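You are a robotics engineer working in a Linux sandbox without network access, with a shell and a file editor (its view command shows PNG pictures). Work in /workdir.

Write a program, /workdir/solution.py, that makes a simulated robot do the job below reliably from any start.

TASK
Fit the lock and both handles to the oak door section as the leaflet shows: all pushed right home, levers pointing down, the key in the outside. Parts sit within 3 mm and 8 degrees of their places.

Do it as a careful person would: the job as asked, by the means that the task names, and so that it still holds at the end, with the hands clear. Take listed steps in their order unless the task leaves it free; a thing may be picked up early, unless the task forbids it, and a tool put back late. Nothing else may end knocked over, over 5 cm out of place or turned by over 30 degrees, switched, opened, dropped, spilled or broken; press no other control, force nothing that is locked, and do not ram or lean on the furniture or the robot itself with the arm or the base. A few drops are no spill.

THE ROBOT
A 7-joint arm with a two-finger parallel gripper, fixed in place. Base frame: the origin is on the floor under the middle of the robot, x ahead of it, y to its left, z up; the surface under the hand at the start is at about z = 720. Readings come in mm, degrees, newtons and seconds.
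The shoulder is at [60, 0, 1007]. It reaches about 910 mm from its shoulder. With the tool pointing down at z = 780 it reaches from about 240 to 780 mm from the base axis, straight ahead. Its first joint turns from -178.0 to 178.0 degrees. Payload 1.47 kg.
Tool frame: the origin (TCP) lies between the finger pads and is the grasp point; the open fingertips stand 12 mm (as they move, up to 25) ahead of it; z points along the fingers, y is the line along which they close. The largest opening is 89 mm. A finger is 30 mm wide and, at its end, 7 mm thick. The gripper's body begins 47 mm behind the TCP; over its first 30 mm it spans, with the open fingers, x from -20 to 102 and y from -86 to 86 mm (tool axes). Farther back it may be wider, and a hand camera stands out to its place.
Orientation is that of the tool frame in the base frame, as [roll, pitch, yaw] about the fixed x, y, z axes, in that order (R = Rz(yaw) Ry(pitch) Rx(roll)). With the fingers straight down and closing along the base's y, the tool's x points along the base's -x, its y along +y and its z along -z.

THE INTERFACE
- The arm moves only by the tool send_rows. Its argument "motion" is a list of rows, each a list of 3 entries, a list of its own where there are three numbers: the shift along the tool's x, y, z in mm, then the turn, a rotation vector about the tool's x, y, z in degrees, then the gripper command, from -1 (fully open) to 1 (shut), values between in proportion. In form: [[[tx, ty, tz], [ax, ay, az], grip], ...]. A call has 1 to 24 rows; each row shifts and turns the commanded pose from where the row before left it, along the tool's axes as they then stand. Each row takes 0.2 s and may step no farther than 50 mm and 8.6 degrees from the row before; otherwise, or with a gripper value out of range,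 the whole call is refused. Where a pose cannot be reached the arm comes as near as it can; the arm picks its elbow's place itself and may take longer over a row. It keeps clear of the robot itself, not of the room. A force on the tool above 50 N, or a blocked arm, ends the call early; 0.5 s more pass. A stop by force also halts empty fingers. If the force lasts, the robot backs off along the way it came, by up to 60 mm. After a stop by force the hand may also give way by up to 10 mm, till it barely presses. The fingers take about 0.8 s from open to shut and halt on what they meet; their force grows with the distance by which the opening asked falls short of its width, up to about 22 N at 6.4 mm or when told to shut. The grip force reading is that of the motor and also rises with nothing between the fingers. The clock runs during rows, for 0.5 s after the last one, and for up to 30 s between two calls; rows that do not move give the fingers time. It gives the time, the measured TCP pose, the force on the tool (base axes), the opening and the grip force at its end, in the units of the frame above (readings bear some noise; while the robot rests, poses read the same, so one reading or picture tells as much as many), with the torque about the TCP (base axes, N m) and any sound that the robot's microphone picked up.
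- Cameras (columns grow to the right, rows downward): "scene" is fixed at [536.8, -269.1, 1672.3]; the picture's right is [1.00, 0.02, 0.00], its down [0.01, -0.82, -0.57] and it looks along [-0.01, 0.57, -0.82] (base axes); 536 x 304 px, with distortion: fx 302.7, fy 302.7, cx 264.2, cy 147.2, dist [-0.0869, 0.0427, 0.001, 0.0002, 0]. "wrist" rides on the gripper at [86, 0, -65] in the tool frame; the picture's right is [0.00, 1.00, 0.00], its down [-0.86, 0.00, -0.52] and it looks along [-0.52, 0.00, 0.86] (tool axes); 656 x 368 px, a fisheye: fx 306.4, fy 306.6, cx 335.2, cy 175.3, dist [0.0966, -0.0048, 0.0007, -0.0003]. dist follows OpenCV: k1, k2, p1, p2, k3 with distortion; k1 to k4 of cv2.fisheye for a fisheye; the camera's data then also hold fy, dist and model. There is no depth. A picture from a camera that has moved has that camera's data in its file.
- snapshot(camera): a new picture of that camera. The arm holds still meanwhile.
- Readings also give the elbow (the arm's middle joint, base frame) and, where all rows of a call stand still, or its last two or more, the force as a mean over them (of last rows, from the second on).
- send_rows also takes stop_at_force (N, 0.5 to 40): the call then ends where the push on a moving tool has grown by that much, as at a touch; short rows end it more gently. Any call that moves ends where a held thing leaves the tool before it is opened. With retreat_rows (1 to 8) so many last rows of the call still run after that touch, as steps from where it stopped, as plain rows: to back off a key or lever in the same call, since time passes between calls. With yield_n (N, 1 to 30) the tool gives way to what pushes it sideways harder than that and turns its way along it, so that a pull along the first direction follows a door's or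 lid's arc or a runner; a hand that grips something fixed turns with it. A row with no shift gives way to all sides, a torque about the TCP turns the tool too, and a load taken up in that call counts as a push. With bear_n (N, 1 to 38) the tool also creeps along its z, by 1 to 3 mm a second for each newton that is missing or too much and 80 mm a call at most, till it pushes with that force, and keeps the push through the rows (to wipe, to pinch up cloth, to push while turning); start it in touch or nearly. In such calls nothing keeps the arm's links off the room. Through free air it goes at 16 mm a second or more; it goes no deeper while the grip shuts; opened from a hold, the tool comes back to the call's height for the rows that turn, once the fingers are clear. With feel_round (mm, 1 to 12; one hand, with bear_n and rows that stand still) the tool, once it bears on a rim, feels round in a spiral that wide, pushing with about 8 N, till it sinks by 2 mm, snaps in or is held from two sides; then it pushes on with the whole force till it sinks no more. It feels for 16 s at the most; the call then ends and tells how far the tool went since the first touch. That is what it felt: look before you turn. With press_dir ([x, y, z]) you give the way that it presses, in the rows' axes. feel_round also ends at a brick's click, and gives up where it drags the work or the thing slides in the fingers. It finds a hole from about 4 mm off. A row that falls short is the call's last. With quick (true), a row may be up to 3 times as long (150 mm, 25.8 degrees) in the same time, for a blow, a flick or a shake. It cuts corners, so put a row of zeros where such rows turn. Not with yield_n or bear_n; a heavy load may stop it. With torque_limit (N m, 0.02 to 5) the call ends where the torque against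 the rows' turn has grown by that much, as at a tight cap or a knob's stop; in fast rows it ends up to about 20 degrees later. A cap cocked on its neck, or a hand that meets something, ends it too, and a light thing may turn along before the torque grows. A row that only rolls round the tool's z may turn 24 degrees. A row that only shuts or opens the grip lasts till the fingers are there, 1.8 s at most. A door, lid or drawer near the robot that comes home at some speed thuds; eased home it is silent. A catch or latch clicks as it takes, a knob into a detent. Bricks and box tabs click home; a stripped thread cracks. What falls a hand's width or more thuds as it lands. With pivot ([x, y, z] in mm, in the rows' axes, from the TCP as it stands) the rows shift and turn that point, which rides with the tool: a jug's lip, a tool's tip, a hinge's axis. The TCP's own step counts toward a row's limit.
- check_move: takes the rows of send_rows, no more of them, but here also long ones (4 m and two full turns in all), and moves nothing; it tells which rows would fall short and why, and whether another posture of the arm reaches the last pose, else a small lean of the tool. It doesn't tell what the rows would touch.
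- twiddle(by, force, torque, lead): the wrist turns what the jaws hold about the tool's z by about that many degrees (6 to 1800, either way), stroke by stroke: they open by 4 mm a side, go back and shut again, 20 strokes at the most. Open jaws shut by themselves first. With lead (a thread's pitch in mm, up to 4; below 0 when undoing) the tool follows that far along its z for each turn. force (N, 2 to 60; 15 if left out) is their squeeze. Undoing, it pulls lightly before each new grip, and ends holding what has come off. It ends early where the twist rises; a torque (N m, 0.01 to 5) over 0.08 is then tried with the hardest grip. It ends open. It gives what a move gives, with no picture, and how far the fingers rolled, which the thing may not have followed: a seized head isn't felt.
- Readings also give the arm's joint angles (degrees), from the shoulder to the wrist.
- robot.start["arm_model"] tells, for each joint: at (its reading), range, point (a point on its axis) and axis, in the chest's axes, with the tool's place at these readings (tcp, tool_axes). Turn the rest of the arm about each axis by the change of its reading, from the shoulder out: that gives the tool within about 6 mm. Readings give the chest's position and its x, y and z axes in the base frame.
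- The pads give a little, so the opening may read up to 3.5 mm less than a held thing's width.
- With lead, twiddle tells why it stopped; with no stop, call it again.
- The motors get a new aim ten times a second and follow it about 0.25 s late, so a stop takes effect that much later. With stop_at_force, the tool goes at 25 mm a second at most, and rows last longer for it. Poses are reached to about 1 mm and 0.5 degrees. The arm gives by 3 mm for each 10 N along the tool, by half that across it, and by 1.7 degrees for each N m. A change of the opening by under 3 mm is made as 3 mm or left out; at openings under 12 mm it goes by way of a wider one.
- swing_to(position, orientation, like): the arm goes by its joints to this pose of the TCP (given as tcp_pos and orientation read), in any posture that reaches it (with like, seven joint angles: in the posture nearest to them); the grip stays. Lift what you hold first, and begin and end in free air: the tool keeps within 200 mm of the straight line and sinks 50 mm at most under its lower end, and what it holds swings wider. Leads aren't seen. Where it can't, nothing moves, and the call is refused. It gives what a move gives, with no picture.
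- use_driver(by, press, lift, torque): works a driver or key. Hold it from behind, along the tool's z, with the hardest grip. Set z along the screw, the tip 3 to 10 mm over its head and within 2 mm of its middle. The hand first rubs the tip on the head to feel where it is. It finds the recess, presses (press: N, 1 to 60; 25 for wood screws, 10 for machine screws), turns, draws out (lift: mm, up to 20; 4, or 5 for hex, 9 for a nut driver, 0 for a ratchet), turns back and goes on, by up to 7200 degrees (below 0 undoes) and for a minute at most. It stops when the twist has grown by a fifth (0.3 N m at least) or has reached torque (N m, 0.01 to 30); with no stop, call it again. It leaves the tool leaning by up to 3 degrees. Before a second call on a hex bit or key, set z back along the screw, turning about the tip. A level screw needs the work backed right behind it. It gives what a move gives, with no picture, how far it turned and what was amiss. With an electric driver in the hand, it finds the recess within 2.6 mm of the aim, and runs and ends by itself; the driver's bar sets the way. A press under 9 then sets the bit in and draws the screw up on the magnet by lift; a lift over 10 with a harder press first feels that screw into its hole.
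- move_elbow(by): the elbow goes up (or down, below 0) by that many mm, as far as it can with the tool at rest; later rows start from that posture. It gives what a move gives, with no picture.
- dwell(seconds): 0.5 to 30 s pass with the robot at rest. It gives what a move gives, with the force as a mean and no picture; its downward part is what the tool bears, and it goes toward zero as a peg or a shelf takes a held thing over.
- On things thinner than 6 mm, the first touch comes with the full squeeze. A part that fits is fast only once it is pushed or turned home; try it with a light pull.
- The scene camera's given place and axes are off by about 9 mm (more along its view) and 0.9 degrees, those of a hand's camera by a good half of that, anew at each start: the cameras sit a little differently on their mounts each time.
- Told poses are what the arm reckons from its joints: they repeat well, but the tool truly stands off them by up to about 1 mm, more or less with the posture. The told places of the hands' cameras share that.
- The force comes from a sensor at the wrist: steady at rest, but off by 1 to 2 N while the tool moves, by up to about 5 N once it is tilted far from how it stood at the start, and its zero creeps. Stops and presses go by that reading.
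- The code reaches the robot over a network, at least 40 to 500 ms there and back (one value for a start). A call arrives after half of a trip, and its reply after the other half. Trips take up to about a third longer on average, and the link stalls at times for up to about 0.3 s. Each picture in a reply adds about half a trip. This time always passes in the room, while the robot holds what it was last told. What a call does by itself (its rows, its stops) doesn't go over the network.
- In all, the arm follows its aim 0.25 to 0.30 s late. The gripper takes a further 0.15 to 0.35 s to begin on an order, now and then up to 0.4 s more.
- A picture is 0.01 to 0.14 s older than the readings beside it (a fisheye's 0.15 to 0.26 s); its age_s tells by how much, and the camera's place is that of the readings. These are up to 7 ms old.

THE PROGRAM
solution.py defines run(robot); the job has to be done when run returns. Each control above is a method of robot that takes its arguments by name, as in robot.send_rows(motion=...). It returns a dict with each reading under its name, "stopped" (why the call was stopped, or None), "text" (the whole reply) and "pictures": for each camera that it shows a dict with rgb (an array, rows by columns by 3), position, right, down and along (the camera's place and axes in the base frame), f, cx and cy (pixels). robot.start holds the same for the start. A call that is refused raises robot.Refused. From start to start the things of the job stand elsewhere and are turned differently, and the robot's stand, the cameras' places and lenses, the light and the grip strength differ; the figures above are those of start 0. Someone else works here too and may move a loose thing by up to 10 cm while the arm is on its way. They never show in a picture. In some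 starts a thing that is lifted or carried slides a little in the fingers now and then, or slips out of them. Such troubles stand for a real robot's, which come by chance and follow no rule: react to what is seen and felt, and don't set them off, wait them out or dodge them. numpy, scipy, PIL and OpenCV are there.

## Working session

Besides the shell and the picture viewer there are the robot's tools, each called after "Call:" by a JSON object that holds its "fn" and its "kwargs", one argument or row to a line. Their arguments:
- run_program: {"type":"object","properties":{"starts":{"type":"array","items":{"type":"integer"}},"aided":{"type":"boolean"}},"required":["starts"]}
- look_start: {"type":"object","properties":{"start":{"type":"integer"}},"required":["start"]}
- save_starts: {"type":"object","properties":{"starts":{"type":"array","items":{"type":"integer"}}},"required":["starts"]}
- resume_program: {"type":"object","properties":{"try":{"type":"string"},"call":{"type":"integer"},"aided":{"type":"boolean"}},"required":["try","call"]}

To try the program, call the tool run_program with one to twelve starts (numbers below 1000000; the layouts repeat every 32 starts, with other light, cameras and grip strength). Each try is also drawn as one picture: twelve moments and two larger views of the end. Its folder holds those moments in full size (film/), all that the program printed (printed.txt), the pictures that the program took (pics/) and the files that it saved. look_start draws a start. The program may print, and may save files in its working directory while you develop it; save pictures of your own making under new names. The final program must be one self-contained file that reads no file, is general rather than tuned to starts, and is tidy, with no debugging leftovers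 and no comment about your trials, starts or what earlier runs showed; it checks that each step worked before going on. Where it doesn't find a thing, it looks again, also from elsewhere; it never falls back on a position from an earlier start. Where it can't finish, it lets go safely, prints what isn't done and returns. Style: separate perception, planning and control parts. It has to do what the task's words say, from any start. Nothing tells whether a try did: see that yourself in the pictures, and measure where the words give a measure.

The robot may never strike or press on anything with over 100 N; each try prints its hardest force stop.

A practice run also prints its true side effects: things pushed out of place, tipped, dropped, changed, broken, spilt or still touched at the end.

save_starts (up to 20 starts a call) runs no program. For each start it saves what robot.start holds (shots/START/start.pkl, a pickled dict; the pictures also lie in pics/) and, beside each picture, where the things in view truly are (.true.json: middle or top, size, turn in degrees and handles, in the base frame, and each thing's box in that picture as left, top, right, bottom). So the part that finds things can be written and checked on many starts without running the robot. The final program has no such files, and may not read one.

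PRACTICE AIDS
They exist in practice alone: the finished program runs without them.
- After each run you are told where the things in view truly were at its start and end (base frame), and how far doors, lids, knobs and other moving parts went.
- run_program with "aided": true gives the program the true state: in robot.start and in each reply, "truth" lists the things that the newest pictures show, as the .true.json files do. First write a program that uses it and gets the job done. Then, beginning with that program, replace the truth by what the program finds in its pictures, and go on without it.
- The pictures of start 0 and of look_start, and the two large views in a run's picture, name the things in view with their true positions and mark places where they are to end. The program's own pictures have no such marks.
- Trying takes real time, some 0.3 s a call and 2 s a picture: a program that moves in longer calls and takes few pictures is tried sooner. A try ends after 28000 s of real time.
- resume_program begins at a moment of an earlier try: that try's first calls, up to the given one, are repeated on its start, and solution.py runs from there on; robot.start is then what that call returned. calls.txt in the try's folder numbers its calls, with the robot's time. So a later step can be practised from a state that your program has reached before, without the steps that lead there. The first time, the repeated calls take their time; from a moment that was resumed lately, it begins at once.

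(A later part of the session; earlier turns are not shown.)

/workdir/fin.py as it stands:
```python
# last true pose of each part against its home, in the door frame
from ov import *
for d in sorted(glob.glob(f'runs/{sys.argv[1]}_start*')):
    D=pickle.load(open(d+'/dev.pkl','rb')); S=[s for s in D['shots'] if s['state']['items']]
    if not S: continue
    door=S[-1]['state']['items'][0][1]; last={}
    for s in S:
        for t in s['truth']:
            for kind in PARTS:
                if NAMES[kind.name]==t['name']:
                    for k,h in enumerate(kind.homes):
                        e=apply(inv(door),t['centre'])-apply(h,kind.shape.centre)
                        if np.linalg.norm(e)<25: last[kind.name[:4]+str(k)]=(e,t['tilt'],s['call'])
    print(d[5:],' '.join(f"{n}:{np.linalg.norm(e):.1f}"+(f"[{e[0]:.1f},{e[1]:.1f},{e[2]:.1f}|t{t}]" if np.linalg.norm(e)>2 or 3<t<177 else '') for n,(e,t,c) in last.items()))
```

Call:
{"fn": "run_program", "kwargs": {
  "starts": [26,31,13,29,1,2,3,4,5,6,10,11],
  "aided": true
}}

```text
start 26: the program ran to its end; ended at 1707 s after 855 calls; force stops 1, the hardest at 50 N; side effects: none; picture: runs/048_start26/film.png
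truly, at the start (base frame, mm): sash lock middle [147.0, 680.0, 731.0], turned 141.0 degrees; square spindle middle [760.0, 237.0, 747.0], turned -45.0 degrees; lock cylinder middle [714.0, 177.0, 751.0], turned -45.0 degrees; lever rose middle [447.0, 576.0, 745.0], turned -145.0 degrees; keyhole plate middle [301.0, 562.0, 754.0], turned -45.0 degrees; steel lever middle [246.0, 393.0, 729.0], turned 125.0 degrees; lever rose middle [531.0, 265.0, 745.0], turned -29.0 degrees; keyhole plate middle [640.0, 223.0, 754.0], turned -45.0 degrees; steel lever middle [413.0, 155.0, 712.0], turned 150.0 degrees; door key middle [652.0, 132.0, 747.0], turned -45.0 degrees; lock board middle [255.0, 580.0, 752.0], turned -45.0 degrees
truly, at the end (base frame, mm): sash lock middle [477.0, 399.0, 879.0], turned -45.0 degrees; lock cylinder middle [450.0, 373.0, 860.0], turned -45.0 degrees; lever rose middle [517.0, 410.0, 860.0], turned -45.0 degrees; keyhole plate middle [470.0, 353.0, 859.0], turned -45.0 degrees; steel lever middle [546.0, 382.0, 806.0], turned -45.0 degrees; lever rose middle [488.0, 439.0, 860.0], turned 135.0 degrees; keyhole plate middle [431.0, 392.0, 859.0], turned -45.0 degrees; steel lever middle [460.0, 467.0, 806.0], turned 135.0 degrees; door key middle [478.0, 353.0, 859.0], turned -45.0 degrees; lock board middle [255.0, 580.0, 752.0], turned -45.0 degrees; leaflet middle [823.0, 405.0, 853.0], turned -45.0 degrees; cylinder board middle [657.0, 177.0, 752.0], turned -45.0 degrees
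truly, parts that move: brown sample box lid flap turns from 90 (shut) to 0 (open) degrees: 0 at the start, 0 to 0 on the way, 0 at the end
All parts are fitted and home.

start 31: the program ran to its end; ended at 2228 s after 1150 calls; force stops 0; side effects: none; picture: runs/048_start31/film.png
truly, at the start (base frame, mm): sash lock middle [441.0, 715.0, 763.0], turned -102.0 degrees; square spindle middle [753.0, 230.0, 747.0], turned -33.0 degrees; lock cylinder middle [721.0, 161.0, 751.0], turned -33.0 degrees; lever rose middle [358.0, 607.0, 754.0], turned -41.0 degrees; keyhole plate middle [311.0, 558.0, 754.0], turned -28.0 degrees; steel lever middle [268.0, 439.0, 791.0], turned 152.0 degrees; lever rose middle [477.0, 225.0, 745.0], turned -14.0 degrees; keyhole plate middle [639.0, 191.0, 754.0], turned -33.0 degrees; steel lever middle [556.0, 96.0, 791.0], turned -33.0 degrees; door key middle [670.0, 105.0, 747.0], turned -33.0 degrees
truly, at the end (base frame, mm): sash lock middle [478.0, 399.0, 879.0], turned -45.0 degrees; lock cylinder middle [450.0, 373.0, 860.0], turned 135.0 degrees; lever rose middle [488.0, 439.0, 860.0], turned 135.0 degrees; keyhole plate middle [431.0, 392.0, 859.0], turned -45.0 degrees; steel lever middle [460.0, 467.0, 806.0], turned 135.0 degrees; lock board middle [262.0, 561.0, 752.0], turned -28.0 degrees; leaflet middle [828.0, 408.0, 853.0], turned -46.0 degrees
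truly, parts that move: brown sample box lid flap turns from 90 (shut) to 0 (open) degrees: 0 at the start, 0 to 0 on the way, 0 at the end; brown sample box right lid wing turns from 90 (shut) to 0 (open) degrees: 0 at the start, 0 to 0 on the way, 0 at the end; brown sample box lid turns from 90 (shut) to 0 (open) degrees: 0 at the start, 0 to 0 on the way, 0 at the end; brown sample box left lid wing turns from 90 (shut) to 0 (open) degrees: 0 at the start, 0 to 0 on the way, 0 at the end
All parts are fitted and home.

start 13: the program ran to its end; ended at 1352 s after 753 calls; force stops 0; side effects: none; picture: runs/048_start13/film.png
truly, at the start (base frame, mm): sash lock middle [519.0, 260.0, 772.0], turned -86.0 degrees; square spindle middle [643.0, -324.0, 747.0], turned -81.0 degrees; lock cylinder middle [570.0, -346.0, 751.0], turned -81.0 degrees; lever rose middle [336.0, 161.0, 745.0], turned -157.0 degrees; keyhole plate middle [528.0, 202.0, 754.0], turned -98.0 degrees; steel lever middle [402.0, 201.0, 791.0], turned 82.0 degrees; lever rose middle [455.0, -208.0, 745.0], turned -15.0 degrees; keyhole plate middle [537.0, -265.0, 754.0], turned -81.0 degrees; steel lever middle [366.0, -218.0, 729.0], turned 103.0 degrees; door key middle [494.0, -345.0, 747.0], turned -81.0 degrees
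truly, at the end (base frame, mm): sash lock middle [570.0, -5.0, 879.0], turned -90.0 degrees; lock cylinder middle [532.0, -4.0, 860.0], turned -90.0 degrees; lever rose middle [606.0, 16.0, 860.0], turned 90.0 degrees; keyhole plate middle [532.0, 23.0, 859.0], turned -90.0 degrees; steel lever middle [605.0, -66.0, 806.0], turned -91.0 degrees; lever rose middle [606.0, -26.0, 860.0], turned -90.0 degrees; keyhole plate middle [532.0, -33.0, 859.0], turned -89.0 degrees; steel lever middle [606.0, 55.0, 806.0], turned 90.0 degrees; door key middle [538.0, -39.0, 859.0], turned -90.0 degrees; lock board middle [514.0, 249.0, 752.0], turned -98.0 degrees; leaflet middle [818.0, -206.0, 853.0], turned -91.0 degrees
truly, parts that move: brown sample box lid flap turns from 90 (shut) to 0 (open) degrees: 0 at the start, 0 to 0 on the way, 0 at the end
All parts are fitted and home.

start 29: the program ran to its end; ended at 3174 s after 1386 calls; force stops 0; side effects: none; picture: runs/048_start29/film.png
truly, at the start (base frame, mm): sash lock middle [337.0, 576.0, 772.0], turned 124.0 degrees; square spindle middle [707.0, 146.0, 747.0], turned -43.0 degrees; lock cylinder middle [663.0, 84.0, 751.0], turned -43.0 degrees; lever rose middle [418.0, 534.0, 754.0], turned -120.0 degrees; keyhole plate middle [362.0, 512.0, 754.0], turned -55.0 degrees; steel lever middle [206.0, 359.0, 729.0], turned -56.0 degrees; lever rose middle [579.0, -27.0, 754.0], turned -129.0 degrees; keyhole plate middle [588.0, 128.0, 754.0], turned -43.0 degrees; steel lever middle [392.0, 89.0, 729.0], turned 9.0 degrees; door key middle [603.0, 38.0, 747.0], turned -43.0 degrees
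truly, at the end (base frame, mm): sash lock middle [442.0, 293.0, 879.0], turned -45.0 degrees; lock cylinder middle [416.0, 266.0, 860.0], turned -45.0 degrees; steel lever middle [426.0, 363.0, 806.0], turned 132.0 degrees; lever rose middle [452.0, 334.0, 860.0], turned 133.0 degrees; keyhole plate middle [396.0, 285.0, 859.0], turned -45.0 degrees; steel lever middle [511.0, 274.0, 806.0], turned -46.0 degrees; door key middle [622.0, 43.0, 741.0], turned -133.0 degrees; lock board middle [320.0, 537.0, 752.0], turned -55.0 degrees; leaflet middle [768.0, 324.0, 853.0], turned -48.0 degrees
truly, parts that move: brown sample box lid flap turns from 90 (shut) to 0 (open) degrees: 0 at the start, 0 to 0 on the way, 0 at the end; brown sample box right lid wing turns from 90 (shut) to 0 (open) degrees: 0 at the start, 0 to 0 on the way, 0 at the end; brown sample box lid turns from 90 (shut) to 0 (open) degrees: 0 at the start, 0 to 0 on the way, 0 at the end
Not fitted: lever, key.
AP or time.process_time()>1300) and not G.capped: G.capped=1; L('CAP'); raise Cap()
                                                                                         ^^^^^^^^^^^
<run_path>.Cap

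start 1: the program ran to its end; ended at 1722 s after 827 calls; force stops 0; side effects: none; picture: runs/048_start1/film.png
truly, at the start (base frame, mm): sash lock middle [221.0, 747.0, 772.0], turned -179.0 degrees; square spindle middle [579.0, 327.0, 747.0], turned -37.0 degrees; lock cylinder middle [541.0, 261.0, 751.0], turned -37.0 degrees; lever rose middle [70.0, 700.0, 731.0], turned -31.0 degrees; keyhole plate middle [190.0, 582.0, 754.0], turned -46.0 degrees; steel lever middle [112.0, 483.0, 791.0], turned 134.0 degrees; lever rose middle [326.0, 532.0, 745.0], turned 1.0 degrees; keyhole plate middle [461.0, 297.0, 754.0], turned -37.0 degrees; steel lever middle [296.0, 199.0, 734.0], turned 126.0 degrees; door key middle [486.0, 209.0, 747.0], turned -37.0 degrees; cylinder board middle [485.0, 253.0, 752.0], turned -37.0 degrees
truly, at the end (base frame, mm): sash lock middle [371.0, 435.0, 879.0], turned -45.0 degrees; lock cylinder middle [345.0, 408.0, 860.0], turned -45.0 degrees; lever rose middle [382.0, 475.0, 860.0], turned 135.0 degrees; keyhole plate middle [325.0, 428.0, 859.0], turned -45.0 degrees; steel lever middle [440.0, 417.0, 806.0], turned -46.0 degrees; steel lever middle [355.0, 503.0, 807.0], turned 135.0 degrees; lock board middle [144.0, 601.0, 752.0], turned -46.0 degrees; cylinder board middle [485.0, 253.0, 752.0], turned -37.0 degrees; leaflet middle [717.0, 455.0, 853.0], turned -45.0 degrees
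truly, parts that move: brown sample box lid flap turns from 90 (shut) to 0 (open) degrees: 0 at the start, 0 to 0 on the way, 0 at the end; brown sample box right lid wing turns from 90 (shut) to 0 (open) degrees: 0 at the start, 0 to 0 on the way, 0 at the end
All parts are fitted and home.

start 2: the program ran to its end; ended at 2559 s after 1166 calls; force stops 0; side effects: none; picture: runs/048_start2/film.png
truly, at the start (base frame, mm): sash lock middle [-8.0, 745.0, 763.0], turned 129.0 degrees; square spindle middle [608.0, 304.0, 747.0], turned -45.0 degrees; lock cylinder middle [562.0, 244.0, 751.0], turned -45.0 degrees; lever rose middle [244.0, 786.0, 731.0], turned -132.0 degrees; keyhole plate middle [131.0, 649.0, 754.0], turned -47.0 degrees; steel lever middle [159.0, 515.0, 729.0], turned 154.0 degrees; lever rose middle [304.0, 278.0, 745.0], turned 59.0 degrees; keyhole plate middle [488.0, 290.0, 754.0], turned -45.0 degrees; steel lever middle [335.0, 448.0, 738.0], turned -8.0 degrees; door key middle [501.0, 200.0, 747.0], turned -45.0 degrees
truly, at the end (base frame, mm): sash lock middle [301.0, 505.0, 879.0], turned -45.0 degrees; lock cylinder middle [273.0, 479.0, 860.0], turned -45.0 degrees; lever rose middle [341.0, 517.0, 860.0], turned -45.0 degrees; keyhole plate middle [255.0, 498.0, 859.0], turned -45.0 degrees; steel lever middle [369.0, 488.0, 806.0], turned -45.0 degrees; lever rose middle [312.0, 546.0, 860.0], turned 135.0 degrees; keyhole plate middle [293.0, 460.0, 859.0], turned -45.0 degrees; steel lever middle [284.0, 574.0, 807.0], turned 135.0 degrees; door key middle [302.0, 460.0, 859.0], turned -45.0 degrees; lock board middle [86.0, 668.0, 752.0], turned -47.0 degrees; leaflet middle [641.0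, 533.0, 853.0], turned -44.0 degrees
truly, parts that move: brown sample box lid flap turns from 90 (shut) to 0 (open) degrees: 0 at the start, 0 to 0 on the way, 0 at the end; brown sample box right lid wing turns from 90 (shut) to 0 (open) degrees: 0 at the start, 0 to 0 on the way, 0 at the end; brown sample box lid turns from 90 (shut) to 0 (open) degrees: 0 at the start, 0 to 0 on the way, 0 at the end; brown sample box left lid wing turns from 90 (shut) to 0 (open) degrees: 0 at the start, 0 to 0 on the way, 0 at the end
All parts are fitted and home.

start 3: the program ran to its end; ended at 2977 s after 1281 calls; force stops 0; side effects: none; picture: runs/048_start3/film.png
truly, at the start (base frame, mm): sash lock middle [512.0, 298.0, 772.0], turned -95.0 degrees; square spindle middle [563.0, -392.0, 747.0], turned -89.0 degrees; lock cylinder middle [488.0, -403.0, 751.0], turned -89.0 degrees; lever rose middle [372.0, 133.0, 731.0], turned 95.0 degrees; keyhole plate middle [494.0, 204.0, 754.0], turned -95.0 degrees; steel lever middle [278.0, 54.0, 729.0], turned 40.0 degrees; lever rose middle [265.0, -223.0, 745.0], turned -4.0 degrees; keyhole plate middle [466.0, -318.0, 754.0], turned -89.0 degrees; steel lever middle [364.0, -235.0, 734.0], turned -4.0 degrees; door key middle [413.0, -392.0, 747.0], turned -89.0 degrees; leaflet middle [500.0, 501.0, 838.0], turned 180.0 degrees; lock board middle [478.0, 251.0, 752.0], turned -95.0 degrees
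truly, at the end (base frame, mm): sash lock middle [470.0, -55.0, 879.0], turned -90.0 degrees; lock cylinder middle [431.0, -55.0, 860.0], turned -90.0 degrees; lever rose middle [506.0, -76.0, 860.0], turned -90.0 degrees; keyhole plate middle [431.0, -82.0, 859.0], turned -90.0 degrees; steel lever middle [504.0, 6.0, 806.0], turned 91.0 degrees; lever rose middle [506.0, -34.0, 860.0], turned 90.0 degrees; keyhole plate middle [432.0, -28.0, 859.0], turned -90.0 degrees; steel lever middle [506.0, -117.0, 806.0], turned -89.0 degrees; door key middle [438.0, -89.0, 859.0], turned -90.0 degrees; lock board middle [478.0, 251.0, 752.0], turned -95.0 degrees
truly, parts that move: brown sample box lid flap turns from 90 (shut) to 0 (open) degrees: 0 at the start, 0 to 0 on the way, 0 at the end
All parts are fitted and home.

start 4: the program ran to its end; ended at 1603 s after 874 calls; force stops 0; side effects: none; picture: runs/048_start4/film.png
truly, at the start (base frame, mm): sash lock middle [257.0, 720.0, 772.0], turned -26.0 degrees; square spindle middle [686.0, 311.0, 747.0], turned -34.0 degrees; lock cylinder middle [652.0, 243.0, 751.0], turned -34.0 degrees; lever rose middle [228.0, 533.0, 754.0], turned 17.0 degrees; keyhole plate middle [337.0, 669.0, 754.0], turned -26.0 degrees; steel lever middle [353.0, 556.0, 735.0], turned -36.0 degrees; lever rose middle [575.0, 360.0, 754.0], turned 39.0 degrees; keyhole plate middle [571.0, 274.0, 754.0], turned -34.0 degrees; steel lever middle [486.0, 180.0, 791.0], turned -34.0 degrees; door key middle [600.0, 188.0, 747.0], turned -34.0 degrees
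truly, at the end (base frame, mm): sash lock middle [442.0, 435.0, 879.0], turned -45.0 degrees; lock cylinder middle [415.0, 408.0, 860.0], turned -44.0 degrees; lever rose middle [453.0, 475.0, 860.0], turned 135.0 degrees; steel lever middle [425.0, 502.0, 806.0], turned 135.0 degrees; keyhole plate middle [395.0, 427.0, 859.0], turned -45.0 degrees; steel lever middle [510.0, 417.0, 806.0], turned -45.0 degrees; lock board middle [288.0, 671.0, 752.0], turned -26.0 degrees; leaflet middle [786.0, 455.0, 853.0], turned -45.0 degrees; cylinder board middle [597.0, 232.0, 752.0], turned -34.0 degrees
truly, parts that move: brown sample box lid flap turns from 90 (shut) to 0 (open) degrees: 0 at the start, 0 to 0 on the way, 0 at the end
All parts are fitted and home.

start 5: the program ran to its end; ended at 3010 s after 1267 calls; force stops 0; side effects: none; picture: runs/048_start5/film.png
truly, at the start (base frame, mm): sash lock middle [275.0, 611.0, 772.0], turned -45.0 degrees; square spindle middle [786.0, 205.0, 747.0], turned -52.0 degrees; lock cylinder middle [734.0, 150.0, 751.0], turned -52.0 degrees; lever rose middle [191.0, 646.0, 734.0], turned 135.0 degrees; keyhole plate middle [335.0, 537.0, 754.0], turned -45.0 degrees; steel lever middle [370.0, 459.0, 735.0], turned -137.0 degrees; lever rose middle [453.0, 179.0, 745.0], turned 35.0 degrees; keyhole plate middle [665.0, 204.0, 754.0], turned -52.0 degrees; steel lever middle [488.0, 89.0, 733.0], turned 129.0 degrees; door key middle [667.0, 113.0, 747.0], turned -52.0 degrees
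truly, at the end (base frame, mm): sash lock middle [513.0, 364.0, 879.0], turned -45.0 degrees; square spindle middle [539.0, 389.0, 860.0], turned -45.0 degrees; lock cylinder middle [486.0, 337.0, 860.0], turned -45.0 degrees; lever rose middle [554.0, 374.0, 860.0], turned -44.0 degrees; keyhole plate middle [329.0, 340.0, 745.0], turned 0.0 degrees; steel lever middle [370.0, 459.0, 735.0], turned -137.0 degrees; lever rose middle [524.0, 404.0, 860.0], turned 135.0 degrees; keyhole plate middle [506.0, 318.0, 859.0], turned -45.0 degrees; steel lever middle [488.0, 89.0, 733.0], turned 129.0 degrees; door key middle [667.0, 113.0, 747.0], turned -52.0 degrees; lock board middle [289.0, 555.0, 752.0], turned -44.0 degrees; leaflet middle [832.0, 410.0, 853.0], turned -44.0 degrees
truly, parts that move: brown sample box lid flap turns from 90 (shut) to 0 (open) degrees: 0 at the start, 0 to 0 on the way, 0 at the end
Not fitted: keyhole plate, lever, lever, key.
AP or time.process_time()>1300) and not G.capped: G.capped=1; L('CAP'); raise Cap()
                                                                                         ^^^^^^^^^^^
<run_path>.Cap

start 6: the program ran to its end; ended at 1571 s after 832 calls; force stops 0; side effects: none; picture: runs/048_start6/film.png
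truly, at the start (base frame, mm): sash lock middle [274.0, 582.0, 772.0], turned -68.0 degrees; square spindle middle [721.0, 185.0, 747.0], turned -44.0 degrees; lock cylinder middle [675.0, 124.0, 751.0], turned -44.0 degrees; lever rose middle [143.0, 404.0, 745.0], turned -155.0 degrees; keyhole plate middle [300.0, 490.0, 754.0], turned -68.0 degrees; steel lever middle [191.0, 427.0, 791.0], turned 112.0 degrees; lever rose middle [763.0, 86.0, 745.0], turned 120.0 degrees; keyhole plate middle [601.0, 169.0, 754.0], turned -44.0 degrees; steel lever middle [428.0, 207.0, 729.0], turned -8.0 degrees; door key middle [614.0, 79.0, 747.0], turned -44.0 degrees; lock board middle [265.0, 524.0, 752.0], turned -68.0 degrees
truly, at the end (base frame, mm): sash lock middle [442.0, 364.0, 879.0], turned -45.0 degrees; lock cylinder middle [415.0, 337.0, 860.0], turned -44.0 degrees; lever rose middle [453.0, 404.0, 860.0], turned 135.0 degrees; keyhole plate middle [434.0, 318.0, 859.0], turned -45.0 degrees; steel lever middle [511.0, 346.0, 806.0], turned -45.0 degrees; lever rose middle [482.0, 375.0, 860.0], turned -45.0 degrees; keyhole plate middle [395.0, 356.0, 859.0], turned -45.0 degrees; steel lever middle [424.0, 431.0, 806.0], turned 135.0 degrees; door key middle [444.0, 318.0, 859.0], turned -45.0 degrees; lock board middle [264.0, 524.0, 752.0], turned -68.0 degrees
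truly, parts that move: brown sample box lid flap turns from 90 (shut) to 0 (open) degrees: 0 at the start, 0 to 0 on the way, 0 at the end
All parts are fitted and home.

start 10: the program ran to its end; ended at 2236 s after 1068 calls; force stops 0; side effects: none; picture: runs/048_start10/film.png
truly, at the start (base frame, mm): sash lock middle [86.0, 766.0, 772.0], turned -41.0 degrees; square spindle middle [676.0, 312.0, 747.0], turned -41.0 degrees; lock cylinder middle [634.0, 249.0, 751.0], turned -41.0 degrees; lever rose middle [167.0, 443.0, 745.0], turned 25.0 degrees; keyhole plate middle [161.0, 665.0, 754.0], turned -44.0 degrees; steel lever middle [238.0, 539.0, 735.0], turned -147.0 degrees; lever rose middle [354.0, 377.0, 745.0], turned -48.0 degrees; keyhole plate middle [557.0, 289.0, 754.0], turned -41.0 degrees; steel lever middle [354.0, 312.0, 729.0], turned 117.0 degrees; door key middle [576.0, 200.0, 747.0], turned -41.0 degrees; cylinder board middle [578.0, 244.0, 752.0], turned -41.0 degrees
truly, at the end (base frame, mm): sash lock middle [372.0, 505.0, 879.0], turned -45.0 degrees; lock cylinder middle [344.0, 479.0, 860.0], turned 135.0 degrees; keyhole plate middle [326.0, 498.0, 859.0], turned -45.0 degrees; steel lever middle [355.0, 574.0, 807.0], turned 135.0 degrees; lever rose middle [382.0, 546.0, 860.0], turned 135.0 degrees; steel lever middle [439.0, 488.0, 806.0], turned -45.0 degrees; lock board middle [115.0, 682.0, 752.0], turned -44.0 degrees; leaflet middle [724.0, 521.0, 853.0], turned -45.0 degrees
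truly, parts that move: brown sample box lid flap turns from 90 (shut) to 0 (open) degrees: 0 at the start, 0 to 0 on the way, 0 at the end
All parts are fitted and home.

start 11: the program ran to its end; ended at 1959 s after 1006 calls; force stops 0; side effects: none; picture: runs/048_start11/film.png
truly, at the start (base frame, mm): sash lock middle [455.0, 319.0, 731.0], turned 91.0 degrees; square spindle middle [522.0, -428.0, 747.0], turned -87.0 degrees; lock cylinder middle [448.0, -442.0, 751.0], turned -87.0 degrees; keyhole plate middle [449.0, 124.0, 754.0], turned -91.0 degrees; steel lever middle [302.0, 6.0, 735.0], turned 64.0 degrees; lever rose middle [534.0, -279.0, 745.0], turned -174.0 degrees; keyhole plate middle [423.0, -358.0, 754.0], turned -87.0 degrees; steel lever middle [346.0, -214.0, 729.0], turned -83.0 degrees; door key middle [372.0, -434.0, 747.0], turned -87.0 degrees; cylinder board middle [406.0, -404.0, 752.0], turned -87.0 degrees
truly, at the end (base frame, mm): sash lock middle [470.0, -105.0, 879.0], turned -90.0 degrees; lock cylinder middle [432.0, -105.0, 860.0], turned -90.0 degrees; lever rose middle [506.0, -84.0, 860.0], turned 90.0 degrees; keyhole plate middle [432.0, -78.0, 859.0], turned -90.0 degrees; steel lever middle [506.0, -45.0, 807.0], turned 91.0 degrees; lever rose middle [506.0, -126.0, 860.0], turned -90.0 degrees; keyhole plate middle [432.0, -132.0, 859.0], turned -90.0 degrees; steel lever middle [506.0, -166.0, 806.0], turned -90.0 degrees; door key middle [438.0, -139.0, 859.0], turned -90.0 degrees; lock board middle [430.0, 170.0, 752.0], turned -91.0 degrees; leaflet middle [717.0, -336.0, 853.0], turned -90.0 degrees
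truly, parts that move: brown sample box lid flap turns from 90 (shut) to 0 (open) degrees: 0 at the start, 0 to 0 on the way, 0 at the end; brown sample box lid turns from 90 (shut) to 0 (open) degrees: 0 at the start, 0 to 0 on the way, 0 at the end; brown sample box right lid wing turns from 90 (shut) to 0 (open) degrees: 0 at the start, 0 to 0 on the way, 0 at the end; brown sample box left lid wing turns from 90 (shut) to 0 (open) degrees: 0 at the start, 0 to 0 on the way, 0 at the end; brown sample box back wall turns from 90 (shut) to 0 (open) degrees: -0 at the start, -0 to -0 on the way, -0 at the end
All parts are fitted and home.
```

```bash
cd /workdir && mkdir -p bak/src_048 && cp src/* bak/src_048/ && ./sm 048 | cut -c1-260 | head -120; python3 fin.py 048
```

```text
## runs/048_start1 [827] END clock 1721 cpu 236 wall 2511
[430]  err [0.3 1.1 0.4] SLID 
## runs/048_start10 [1068] END clock 2236 cpu 425 wall 3148
[108]    stop: row 18: the held thing left the tool [-0.4  0.5  0. ] ['heard: thud']
[113] SETBACK the cylinder slipped from the fingers
[152]  plan NONE 0s
[152]  carry NONE
[153]  parking NONE 0s
[702]    stop: row 12: the held thing left the tool [0.2 0.3 0.3] ['heard: thud']
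[707] SETBACK the lever slipped from the fingers
[882]    stop: row 4: the held thing left the tool [0.  0.1 0.1] ['heard: thud']
[886] SETBACK the lever slipped from the fingers
## runs/048_start11 [1006] END clock 1959 cpu 414 wall 2903
[59] SETBACK there is no free way
[525]    stop: row 2: it sank and bears again, or is held from two sides [-0.5 -1.6 -0.1] []
[563] SETBACK there is no free way
[580] SETBACK the lever is not where it was
[613] SETBACK something is not where it was
[643]  err [0.2 2.1 0.1] SLID 
[747] SETBACK there is no free way
[763] SETBACK there is no free way
[794]  err [-1.3  2.2  0.4] SLID 
## runs/048_start13 [752] END clock 1352 cpu 229 wall 2191
## runs/048_start2 [1166] END clock 2559 cpu 473 wall 3557
[384]    stop: row 10: the held thing left the tool [ 0.9 -1.   0.8] ['heard: thud']
[389] SETBACK the rose slipped from the fingers
[457]  err [0.  0.2 0. ] SLID 
[557]    stop: row 2: it sank and bears again, or is held from two sides [-0.4 -0.9  0.1] []
[661]  err [-0.7  0.1  0.9] SLID 
[693]  err [ 0.7 -0.1 12.2] SLID 
[697]  err [ 0.3 -3.7 15.1] SLID 
[703]    stop: row 6: the held thing left the tool [ 0.9 -1.   0. ] []
[708] SETBACK the lever slipped from the fingers
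[749]  err [ 0.4 -2.7  4.6] SLID 
[899]    stop: row 4: the held thing left the tool [ 0.3 -1.4  0.9] ['heard: thud, thud']
[904] SETBACK the lever slipped from the fingers
[986]  err [-0.3 -0.1 -1. ] SLID 
[1021]  err [-0.2  0.   0.9] SLID 
## runs/048_start26 [855] END clock 1706 cpu 274 wall 2611
[84]    stop: row 1: the force on the tool passed its limit at 50 N (the readings are from after the stop) [-1
## runs/048_start29 [1385] END clock 3174 cpu 796 wall 4744
[228]  err [ 0.  -1.4 -0.6] SLID 
[238]    stop: row 7: the held thing left the tool [0.6 0.2 0.5] ['heard: thud']
[243] SETBACK the keyhole plate slipped from the fingers
[282]  err [-0.6  1.3  0.2] SLID 
[454]    stop: row 13: the held thing left the tool [ 0.6 -0.2  0.6] ['heard: thud']
[459] SETBACK the rose slipped from the fingers
[481] SETBACK something is not where it was
[607] SETBACK the rose has moved far in the fingers
[649] SETBACK there is no free way
[653]    stop: row 7: the held thing left the tool [ 0.3 -0.1  0.1] ['heard: thud']
[658] SETBACK the rose slipped from the fingers
[701] SETBACK the fingers did not close right on the rose
[729] SETBACK something is not where it was
[785] SETBACK the rose has moved far in the fingers
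## runs/048_start3 [1281] END clock 2977 cpu 571 wall 3951
[61]    stop: row 21: the held thing left the tool [0.1 0.3 0. ] ['heard: thud']
[66] SETBACK the lock slipped from the fingers
[457]  err [-21.9   3.5  12.5] SLID DOUBT
[484] SETBACK something is not where it was
[523]    stop: row 10: the held thing left the tool [-0.5  0.9 -0.1] ['heard: thud']
[528] SETBACK the rose slipped from the fingers
[563]    stop: row 8: the held thing left the tool [-0.6  0.9  3.9] []
[567] SETBACK the rose slipped from the fingers
[740]    stop: row 14: the held thing left the tool [ 0.1  0.3 -0.1] ['heard: thud, thud']
[745] SETBACK the lever slipped from the fingers
[781]    stop: row 4: the held thing left the tool [0.3 0.1 0.4] []
[786] SETBACK the lever slipped from the fingers
[820]    stop: row 9: the held thing left the tool [-0.1 -0.3  0.5] ['heard: thud']
[825] SETBACK the lever slipped from the fingers
## runs/048_start31 [1150] END clock 2227 cpu 394 wall 3103
[162]    stop: row 12: the held thing left the tool [ 0.1 -0.6 -0.7] ['heard: thud']
[167] SETBACK the cylinder slipped from the fingers
[194]  plan NONE 2s
[208]  parking NONE 0s
[228] SETBACK the fingers had no room at the cylinder
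[307] SETBACK the cylinder is not where it was
[335] SETBACK something is not where it was
[354]  plan NONE 0s
[354]  carry NONE
[355]  parking NONE 0s
[408]    stop: row 9: the held thing left the tool [0.6 0.4 0.3] ['heard: thud']
[413] SETBACK the cylinder slipped from the fingers
[454]    stop: row 6: the held thing left the tool [0.6 0.3 0.4] ['heard: thud']
[459] SETBACK the cylinder slipped from the fingers
## runs/048_start4 [874] END clock 1602 cpu 257 wall 2493
[58]    stop: row 8: the held thing left the tool [ 0.2 -0.6 -0.5] []
[62] SETBACK the lock slipped from the fingers
[817]  err [-0.7  1.1 -0.3] SLID 
## runs/048_start5 [1267] END clock 3010 cpu 592 wall 3772
[316]  err [-0.1 -1.1 -2.1] SLID 
[329]    stop: row 12: the held thing left the tool [ 0.   0.  -0.9] ['heard: thud']
[334] SETBACK the keyhole plate slipped from the fingers
[375]  err [-0.4 -1.  -1.7] SLID 
[424] SETBACK the keyhole plate does not go in
[425]  parking NONE 0s
[539]  plan NONE 82s
[576] SETBACK the fingers had no room at the rose
[655]  err [-1.2 -2.4 -4.4] SLID 
[697] SETBACK the keyhole plate does not go in
[906]    stop: row 6: the held thing left the tool [-0.8  0.1 -0.2] []
[910] SETBACK the keyhole plate slipped from the fingers
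[985] SETBACK something is not where it was
[1069] SETBACK something is not where it was
## runs/048_start6 [832] END clock 1571 cpu 276 wall 2500
[374]  err [ 1.4  0.3 -0.4] SLID DOUBT
[374] SETBACK the rose has moved far in the fingers
[379]  err [-0.4  0.9 -0.1] SLID DOUBT
[489] SETBACK something is not where it was
[535]    stop: row 2: it sank and bears again, or is held from two sides [-0.7  1.3 -0.4] []
048_start1 lock0:1.0 cyli0:0.3 spin0:0.6 keyh1:1.4 keyh0:0.8 rose1:0.9 rose0:1.1 leve0:1.5 leve1:1.3 key0:1.1
048_start10 lock0:1.1 cyli0:0.8 spin0:0.6 rose1:0.7 keyh0:1.6 keyh1:1.7 rose0:0.4 leve0:1.9 leve1:1.9 key0:1.8
048_start11 lock0:0.7 cyli0:0.4 spin0:0.5 keyh1:1.4 keyh0:1.3 rose1:0.5 rose0:0.7 leve0:1.7 leve1:1.7 key0:1.4
048_start13 lock0:1.9 cyli0:2.7[-0.3,2.6,-0.5|t0] spin0:2.8[-0.5,2.7,-0.5|t0] keyh1:3.1[-0.5,2.6,-1.5|t0] keyh0:1.7 rose1:2.1[-0.5,2.0,-0.6|t0] rose0:1.6 leve0:3.0[-1.5,1.8,-1.9|t1] leve1:2.1[-0.6,0.5,-2.0|t1] key0:2.1[-0.5,1.4,-1.5|t2]
048_start2 lock0:0.8 cyli0:1.2 spin0:0.6 keyh1:1.3 keyh0:1.4 rose0:0.9 rose1:0.7 leve0:1.9 leve1:1.1 key0:1.6
048_start26 lock0:0.5 cyli0:0.7 spin0:0.7 keyh0:1.4 keyh1:1.2 rose1:0.5 rose0:0.1 leve0:1.5 leve1:2.0[-0.0,-1.4,-1.5|t1] key0:1.1
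048_start29 lock0:0.6 cyli0:0.6 spin0:0.7 keyh0:1.0 keyh1:1.1 rose0:0.5 rose1:1.2 leve0:4.9[-0.6,3.7,-3.2|t4]
048_start3 lock0:0.6 cyli0:1.3 spin0:0.8 keyh0:1.4 keyh1:0.8 rose1:1.0 rose0:0.6 leve0:1.0 leve1:2.5[-2.3,0.4,-1.0|t1] key0:0.5
048_start31 lock0:0.9 spin0:0.4 cyli0:0.8 keyh0:1.4 keyh1:1.3 rose1:0.4 rose0:0.4 leve0:1.5 leve1:1.9 key0:1.7
048_start4 lock0:0.8 cyli0:0.5 spin0:1.0 keyh0:1.7 keyh1:1.5 rose0:0.5 rose1:0.6 leve0:1.7 leve1:2.6[-0.3,-1.9,-1.8|t1] key0:1.8
048_start5 lock0:0.9 cyli0:1.1 spin0:1.1 rose1:1.1 keyh1:18.0[1.1,17.9,0.8|t3] keyh0:1.2 rose0:1.3
048_start6 lock0:0.7 cyli0:0.4 spin0:0.9 keyh1:1.6 keyh0:1.2 rose0:0.4 rose1:0.7 leve0:1.8 leve1:2.6[-1.4,-1.5,-1.7|t1] key0:1.5
```

```bash
cd /workdir && cat src/job.py
```

```text
# =============================================================================
# Control: the job
# =============================================================================

TOUCH = 4.0                         # N
PUSHES = 10, 10, 16, 25             # N, for a part that stays out
MOST_FEEDS = 9
MOST_MOVES = 90
MOST_SEARCHES = 4                   # of the whole bench, for one part
MOST_TRIES = 14                     # at moving one part


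class Job:
    """Finds the parts, and fits them one by one."""

    def __init__(self, robot):
        self.arm, self.scene, self.load, self.searches = Arm(robot), Scene(), None, 0
        self.nudged, self.troubles = Counter(), (Setback, robot.Refused, ValueError)
        self.planner = Planner(Kinematics(robot.start), self.arm.mount, self.scene)

    # ---- going and looking ----

    def travel(self, goal):
        """Go to the goal by a free way; whether there is one."""
        load = self.load and (self.load.part.shape, self.load.held)
        obstacles = self.planner.obstacles(self.load and self.load.part)
        if self.planner.gap(self.arm.tool, self.arm.width, obstacles, 0, load) < 0:
            self.arm.slide(raised(self.arm.tool, 40 * Z), 4, TOUCH)
        legs = self.planner.route(self.arm.tool, self.arm.q, goal, self.arm.width, obstacles, load)
        for leg in legs or ():
            start = self.arm.tool
            if not self.arm.go(leg):
                self.arm.slide(in_steps(self.arm.tool, start, 25, 5)[0], 3, 2 * TOUCH)
                self.arm.slide(raised(self.arm.tool, APPROACH * Z), 4, 2 * TOUCH)
                self.feel_load()
                raise Setback("the arm was stopped on its way")
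        self.feel_load()
        return legs is not None

    def go_to(self, goal):
        if not self.travel(goal):
            raise Setback("there is no free way")

    def rise(self, height):
        """Take the tool up to this height over the bench, if it is lower and there is a way."""
        if (rise := self.scene.height + height - self.arm.tool[2, 3]) > 0:
            self.travel(raised(self.arm.tool, rise * Z))

    def look_from(self, poses):
        return [self.arm.picture() for T in poses if self.travel(T)]

    def survey(self):
        """Find the door, set the camera's place by it, and find all else."""
        pictures = []
        for views, spots in self.planner.door_searches():
            pictures += self.look_from(views)
            if self.scene.find_door(spots, pictures):
                break
        else:
            raise Setback("the door section is not to be seen")
        pictures += self.look_from(self.planner.bench_views(0))
        self.scene.calibrate(pictures)
        self.scene.find_missing(pictures, self.scene.door.centre, BENCH_RADIUS)
        self.scene.calibrate(pictures + self.look_from(self.planner.door_views((-1, 1))))

    def search(self, pictures=()):
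        """Look for what is missing: round the place where it was lost, or else over the whole bench, each time from other places."""
        lost = list(self.scene.lost)
        self.searches = 0 if lost else self.searches + 1
        centre, radius = (np.r_[lost[0].centre[:2], self.scene.height], 250) if lost else (self.scene.door.centre, BENCH_RADIUS)
        at_door = self.scene.door.distance(centre[None], 160) < 160
        pictures = [*pictures, *self.look_from(self.planner.wide_views(centre) if lost else self.planner.bench_views(self.searches))]
        close = self.look_from(self.planner.door_views((-1, 1))) if at_door else []
        self.rise(330)
        self.scene.review(pictures + close, centre, radius)
        if not lost:
            self.scene.map_bench(pictures)
        for item in lost if close else ():
            self.scene.find_hanging(item, close)
        self.scene.find_missing(pictures + close, centre, radius, tumbled=True)
        self.scene.lost = []
        if close and self.scene.inspect(close):
            self.make_good((-1, 1))

    def examine(self, thing, count):
        """Look closely at this thing and its neighbours, and more widely for any that are gone."""
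        pictures = self.look_from(self.planner.views_round(thing, count))
        self.scene.review(pictures, thing.centre, 130)
        if self.scene.lost:
            self.search(pictures)
            raise Setback("something is not where it was")
        return pictures

    # ---- holding ----

    def feel_load(self):
        """Tell by the opening whether the load is still between the pads as it was."""
        if self.load and not self.load.in_doubt and abs(self.arm.width - self.load.contact.width) > 3.5:
            self.arm.rest(5)
            self.load.in_doubt = True
        if self.load and self.arm.width < 1.2:
            part, self.load, part.T = self.load.part, None, self.arm.tool @ self.load.held
            part.home = self.planner.entered(part)
            self.scene.forget(part)
            self.arm.open_to(12)
            raise Setback(f"the {part.kind.name} slipped from the fingers")

    def watch_load(self):
        """Take a picture, and see in it how the load sits in the fingers."""
        self.feel_load()
        picture, part = self.arm.picture(), self.load.part
        self.load.see(picture.in_tool_frame(self.scene.without(part)))
        part.T = picture.tool @ self.load.held
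        return picture

    def trust_load(self, site):
        """A load whose pose is in doubt goes nowhere but onto the bench."""
        if self.load.in_doubt and site.base is not None:
            raise Setback(f"the {self.load.part.kind.name} has moved far in the fingers")

    def held_grip(self):
        return Grip(self.load.contact, inv(self.load.held), 0.0, self.load.exact)

    def pick(self, part, move):
        take, grip = move.take, move.grip
        self.arm.open_to(take.opening)
        self.go_to(raised(take.tool, APPROACH * take.away))
        try:
            for gap, step in ((20, 4), (0, 1.0)):
                if not self.scene.confirm(part, self.arm.picture()):
                    raise Setback(f"the {part.kind.name} is not where it was")
                goal = raised(part.T @ grip.tool, gap * take.away)
                if not self.arm.slide(goal, step, TOUCH) and gap_between(self.arm.tool, goal)[0] > 2.5:
                    raise Setback(f"the hand met something on its way to the {part.kind.name}")
            self.scene.confirm(part, self.arm.picture())
            load = Load(part, grip, self.arm.tool)
            self.arm.open_to(0)
            if abs(self.arm.width - grip.width) > 2.5:
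                raise Setback(f"the fingers did not close right on the {part.kind.name}")
            load.see(self.arm.picture().in_tool_frame(self.scene.without(part)))
            if not self.arm.slide(raised(self.arm.tool, take.lift), 4, 14) and self.arm.rest(5) > 1.2:
                raise Setback(f"the {part.kind.name} does not come up")
        except Setback:
            part.failed.append(grip)
            self.let_go(take)
            raise
        self.load = load
        self.watch_load()

    def let_go(self, stance):
        self.load = None
        self.arm.open_to(stance.opening)
        self.arm.slide(raised(self.arm.tool, 12 * stance.away), 3)
        self.arm.slide(raised(self.arm.tool, (APPROACH - 12) * stance.away), 12)

    def park(self):
        """Put the load away, and make good whatever it has pushed out of place."""
        self.watch_load()
        move = self.planner.parking(self.load.part, self.held_grip(), self.load.in_doubt)
        with contextlib.suppress(Setback):
            if move is not None:
                self.put(move)
        if self.load:
            self.set_down()
        if self.scene.fitted():
            self.make_good((-1, 1))

    def set_down(self):
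        """Lower the load onto a free spot of the bench, however it comes to lie."""
        part = self.load.part
        any(self.travel(T) for T in self.planner.over_free_spots(part, self.load.held, self.arm.width))
        height = apply(self.arm.tool @ self.load.held, part.shape.outline)[:, 2].min() - self.scene.height
        self.arm.slide(raised(self.arm.tool, -(height + 10) * Z), 1.5, TOUCH)
        part.T = self.arm.tool @ self.load.held
        self.let_go(Stance(self.arm.tool, Z, self.arm.width + 12, 0))

    def nudge(self, part):
        """Push or drag the part to where the fingers have room; if that doesn't help, it goes another way."""
        self.nudged[part.kind] += 1
        ways = self.planner.ways_out(part)
        pushes, drags = ([(*nudge, on_top) for nudge in itertools.islice(self.planner.nudges(part, ways, on_top), count)]
                         for on_top, count in ((False, 2), (True, 2 * (part.kind is not LOCK))))
        if not (nudges := pushes[:1] + drags[:1] + pushes[1:] + drags[1:]):
            raise Setback(f"there is no way to get at the {part.kind.name}")
        start, shove, on_top = nudges[(self.nudged[part.kind] - 1) // 2 % len(nudges)]
        self.arm.open_to(0)
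        self.go_to(raised(start, APPROACH * Z))
        if self.arm.slide(raised(start, 4 * on_top * Z), 3, TOUCH):
            if on_top:
                self.arm.press(raised(start, -14 * Z), 4)
            before = self.arm.tool
            self.arm.slide(raised(self.arm.goal, shove - 1.3 * on_top * Z), 2, 12)
            part.T = raised(part.T, (self.arm.tool - before)[:3, 3] * (1, 1, 0) - 6 * (not on_top) * unit(shove))
        self.arm.slide(raised(self.arm.tool, APPROACH * Z), 8)

    def make_room(self, part):
        """Move the part, or one that is in its way, into the open."""
        for thing in [part, *self.scene.neighbours(part, 25)] if len(part.failed) < 3 else ():
            if thing is not part and self.planner.clearing(thing):
                self.examine(thing, 3)
            if move := self.planner.clearing(thing):
                self.pick(thing, move)
                return self.park()
        part.failed.clear()
        if not self.scene.in_holder(part):
            self.nudge(part)

    # ---- putting in ----

    def sound(self, site):
        """Touch the door's top with the load's leading end, which tells its height better than a picture."""
        load, touches = self.load, []
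        for resting, point in self.planner.soundings(load.part.kind, site):
            if not touches:
                self.go_to(raised(resting, 16 * Z) @ inv(load.held))
                self.watch_load()
                self.trust_load(site)
            self.arm.slide(raised(resting, 3 * Z) @ inv(load.held), 2, TOUCH)
            touches.append((self.arm.touch_down(8, 0.6), point))
            self.arm.slide(raised(self.arm.tool, 8 * Z), 4)
        self.arm.slide(raised(self.arm.tool, -30 * site.way), 10)
        load.touches, load.in_doubt = touches, load.in_doubt or any(tool is None for tool, _ in touches)
        self.trust_load(site)

    def aim(self, site):
        """Look at the load and the site; where the load has to go, by the arm's own reckoning."""
        picture, load = self.watch_load(), self.load
        told = picture.tool
        target = told @ inv(self.scene.register(picture, site.base)) @ self.scene.target(load.part, site, picture)
        if load.touches and site.sideways:
            heights = [apply(inv(self.scene.door.T) @ tool @ load.held, point)[2] for tool, point in load.touches]
            roll = np.degrees((heights[0] - heights[-1]) / (2 * FITTINGS[load.part.kind].pegs or 1))
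            target = nudged(target, site.way, 0, np.mean(heights) - (target - site.T)[2, 3], roll)
            load.in_doubt |= abs(np.mean(heights)) > 5
        self.trust_load(site)
        return target

    def approach(self, site):
        """Bring the load right before its site; where it has to go."""
        for _ in range(4):
            self.trust_load(site)
            if site.sideways:
                self.sound(site)
            self.go_to(raised(site.T, -(site.depth + 24) * site.way) @ inv(self.load.held))
            self.lead(self.aim(site), site, site.depth + 5, 4)
            target = self.aim(site)
            if self.load.touches or not site.sideways:
                return target
            self.lead(target, site, site.depth + 24, 4, None)
        raise Setback(f"the {self.load.part.kind.name} doesn't stay put in the fingers")

    def short_of(self, target, site):
        return (target - self.arm.tool @ self.load.held)[:3, 3] @ site.way

    def lead(self, target, site, short, step, force=TOUCH):
        """Lead the load to this far short of the target; how far short it comes to be."""
        self.arm.slide(raised(target, -short * site.way) @ inv(self.load.held), step, force)
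        return self.short_of(target, site)

    def feed(self, target, site, short, end):
        """Lead the load on from this far short of the target, slowly at first; how far short it comes to be."""
        for goal, step in ((max(end, short - 12), 0.6), (end, 1.2)):
            if short > goal and (short := self.lead(target, site, goal, step)) > goal + 1:
                break
        return short

    def work_in(self, site, end, enough):
        """Lead the load in; how far short it comes to be. A lead-in moves it as it pushes; on a rim it feels round."""
        aim, short = self.approach(site), site.depth + 5
        offset, feels = np.zeros(3), itertools.cycle(GROPES if site.home is None else FEELS)
        feel = next(feels)
        for _ in range(MOST_FEEDS if site.depth else 1):
            target = nudged(raised(aim, offset), site.way, *feel)
            self.lead(target, site, short, 1.0, None)
            unloaded = self.arm.force
            short = self.feed(target, site, short, end)
            if enough <= short < 15 and FITTINGS[self.load.part.kind].pegs:
                self.arm.feel_in(site.way, 2, 10)
                return self.short_of(target, site)
            if short < enough:
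                break
            push = self.arm.force - unloaded
            sideways = push - (push @ site.way) * site.way
            led = np.linalg.norm(sideways) > 0.6 and (site.home is not None or short < site.depth - 5)
            if led and np.linalg.norm(offset + 0.6 * unit(sideways)) < 3:
                offset = offset + 0.6 * unit(sideways)
            else:
                feel = next(feels)
            short = self.lead(target, site, short + 2.5, 1.5, None)
            self.watch_load()
            if self.load.in_doubt:
                break
        return short

    def put(self, move):
        """Bring the load to its site, and let it go once it is borne there; whether that worked.

        The spindle slides more easily than the first lever goes on, so that lever is pressed home while it bears on it.
        """
        site, part = move.site, self.load.part
        end, enough = ((move.leave.short, FITTINGS[part.kind].most_short + 1.5) if site.home is not None else
                       (-1.5, max(3, site.depth / 5)) if site.base else (-6, 12))
        lever = part.kind is LEVER and site.home is not None
        first_lever = lever and self.scene.unfitted(LEVER) == 2
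        for _ in range(2):
            short = self.work_in(site, 15, 17) if first_lever else self.work_in(site, end, enough)
            if first_lever and short < 17 and self.arm.touch_down(6, 2) is not None or lever and short < enough:
                self.arm.press(raised(self.arm.tool, (short - end + 3) * (site.way + 0.04 * first_lever * Z)), 10)
                short = self.short_of(site.T, site)
            if short < enough and (not site.sideways or self.arm.touch_down(6, 1.5) is not None):
                self.feel_load()
                self.scene.place(part, site, max(short, 0))
                self.let_go(move.leave)
                return True
            self.arm.slide(raised(self.arm.tool, (self.short_of(site.T, site) - site.depth - 24) * site.way), 3)
        return False

    def push(self, part, way, force):
        """Push a part that is in the door towards its home, with the fingers."""
        opening, above, start, end = self.planner.pushing(part, way)
        self.arm.open_to(opening)
        self.go_to(above)
        picture = self.arm.picture()
        bias = picture.tool.copy() @ inv(self.scene.register(picture, self.scene.door))
        if self.arm.slide(bias @ start, 4, TOUCH):
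            self.arm.press(bias @ end, force)
            part.T = self.scene.home_of(part)
            self.arm.slide(bias @ raised(end, -10 * way), 5)
        self.arm.slide(raised(self.arm.tool, APPROACH * Z), 15)

    def make_good(self, sides):
        """Look at the door from these sides, and push home whatever stands out; whether all is home."""
        pushes = Counter()
        while proud := self.scene.inspect(self.look_from(self.planner.door_views(sides))):
            carriers = [part for part in proud if part.kind.through]        # other parts ride on these
            if any(pushes[part] == len(PUSHES) for part in proud):
                return False
            for part in carriers or proud:
                self.push(part, self.scene.way_home(part), PUSHES[pushes[part]])
                pushes[part] += 1
            sides = (-1, 1)
        return True

    def advance(self, part):
        """Move the part once: into the door, or to where it can be taken better."""
        if not self.scene.reconsider(part, self.examine(part, 3)):
            raise Setback(f"what was taken for a {part.kind.name} is another part")
        move = self.planner.next_move(part) if len(part.failed) < 3 else None
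        if move is None:
            self.make_room(part)
            raise Setback(f"the fingers had no room at the {part.kind.name}")
        if move.site.base in self.scene.of(*BOARDS):
            pictures = self.examine(Thing(part.shape, move.site.T), 2)
            if self.scene.find_in_holder(move.site.base, part.kind, pictures, SURE + 0.03):
                raise Setback(f"there is a {part.kind.name} in the holder already")
        self.pick(part, move)
        move = self.planner.carry_on(part, self.held_grip(), move)
        if move is None:
            return self.park()
        if not self.put(move):
            raise Setback(f"the {part.kind.name} does not go in")
        if part.home is not None:
            self.push(part, move.site.way, 10)
            self.make_good(self.scene.sides_of(move.site.way) if part.kind.anchor is None else (-1, 1))

    def next_step(self):
        """The kinds of part that the first unfinished step still needs."""
        return next(filter(None, ([kind for kind in kinds if self.scene.unfitted(kind)] for kinds in STEPS)), [])

    def assemble(self):
        """Work through the steps, going back to one that has come undone; whether all is home in the end."""
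        tries, failed_checks = Counter(), 0
        for _ in range(MOST_MOVES):
            kinds = self.next_step()
            loose = [part for part in self.scene.of(*kinds) if part.home is None and tries[part.kind] < MOST_TRIES * len(part.kind.homes)]
            part = min(loose, key=lambda part: (part.setbacks, not self.scene.at_door(part), kinds.index(part.kind), -part.support), default=None)
            searches = MOST_SEARCHES if any(map(self.scene.lacks, kinds)) and not part else 2 * bool(kinds)
            try:
                if self.load:
                    self.park()
                elif self.scene.lost or self.scene.missing() and self.searches < searches:
                    self.search()
                elif part:
                    tries[part.kind] += 1
                    self.advance(part)
                elif kinds or failed_checks >= 3:
                    break
                elif self.make_good((-1, 1)) and not self.next_step():
                    return True
                else:
                    raise Setback("not all parts are home")
            except self.troubles as trouble:
                print(f"Trying again: {trouble}.")
                failed_checks += not kinds
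                if part:
                    part.setbacks += 1
        return False

    def withdraw(self):
        """Leave nothing in the hand, and the hand clear."""
        with contextlib.suppress(*self.troubles):
            if self.load:
                self.set_down()
            self.rise(330)

    def run(self):
        done = False
        try:
            self.survey()
            done = self.assemble()
        except self.troubles as trouble:
            print(f"Giving up: {trouble}.")
        finally:
            self.withdraw()
            undone = [kind.name for kinds in STEPS for kind in kinds for _ in range(self.scene.unfitted(kind))]
            print("All parts are fitted and home." if done else
                  f"Not fitted: {', '.join(undone)}." if undone else "Not all parts could be pushed right home.")


def run(robot):
    Job(robot).run()
```

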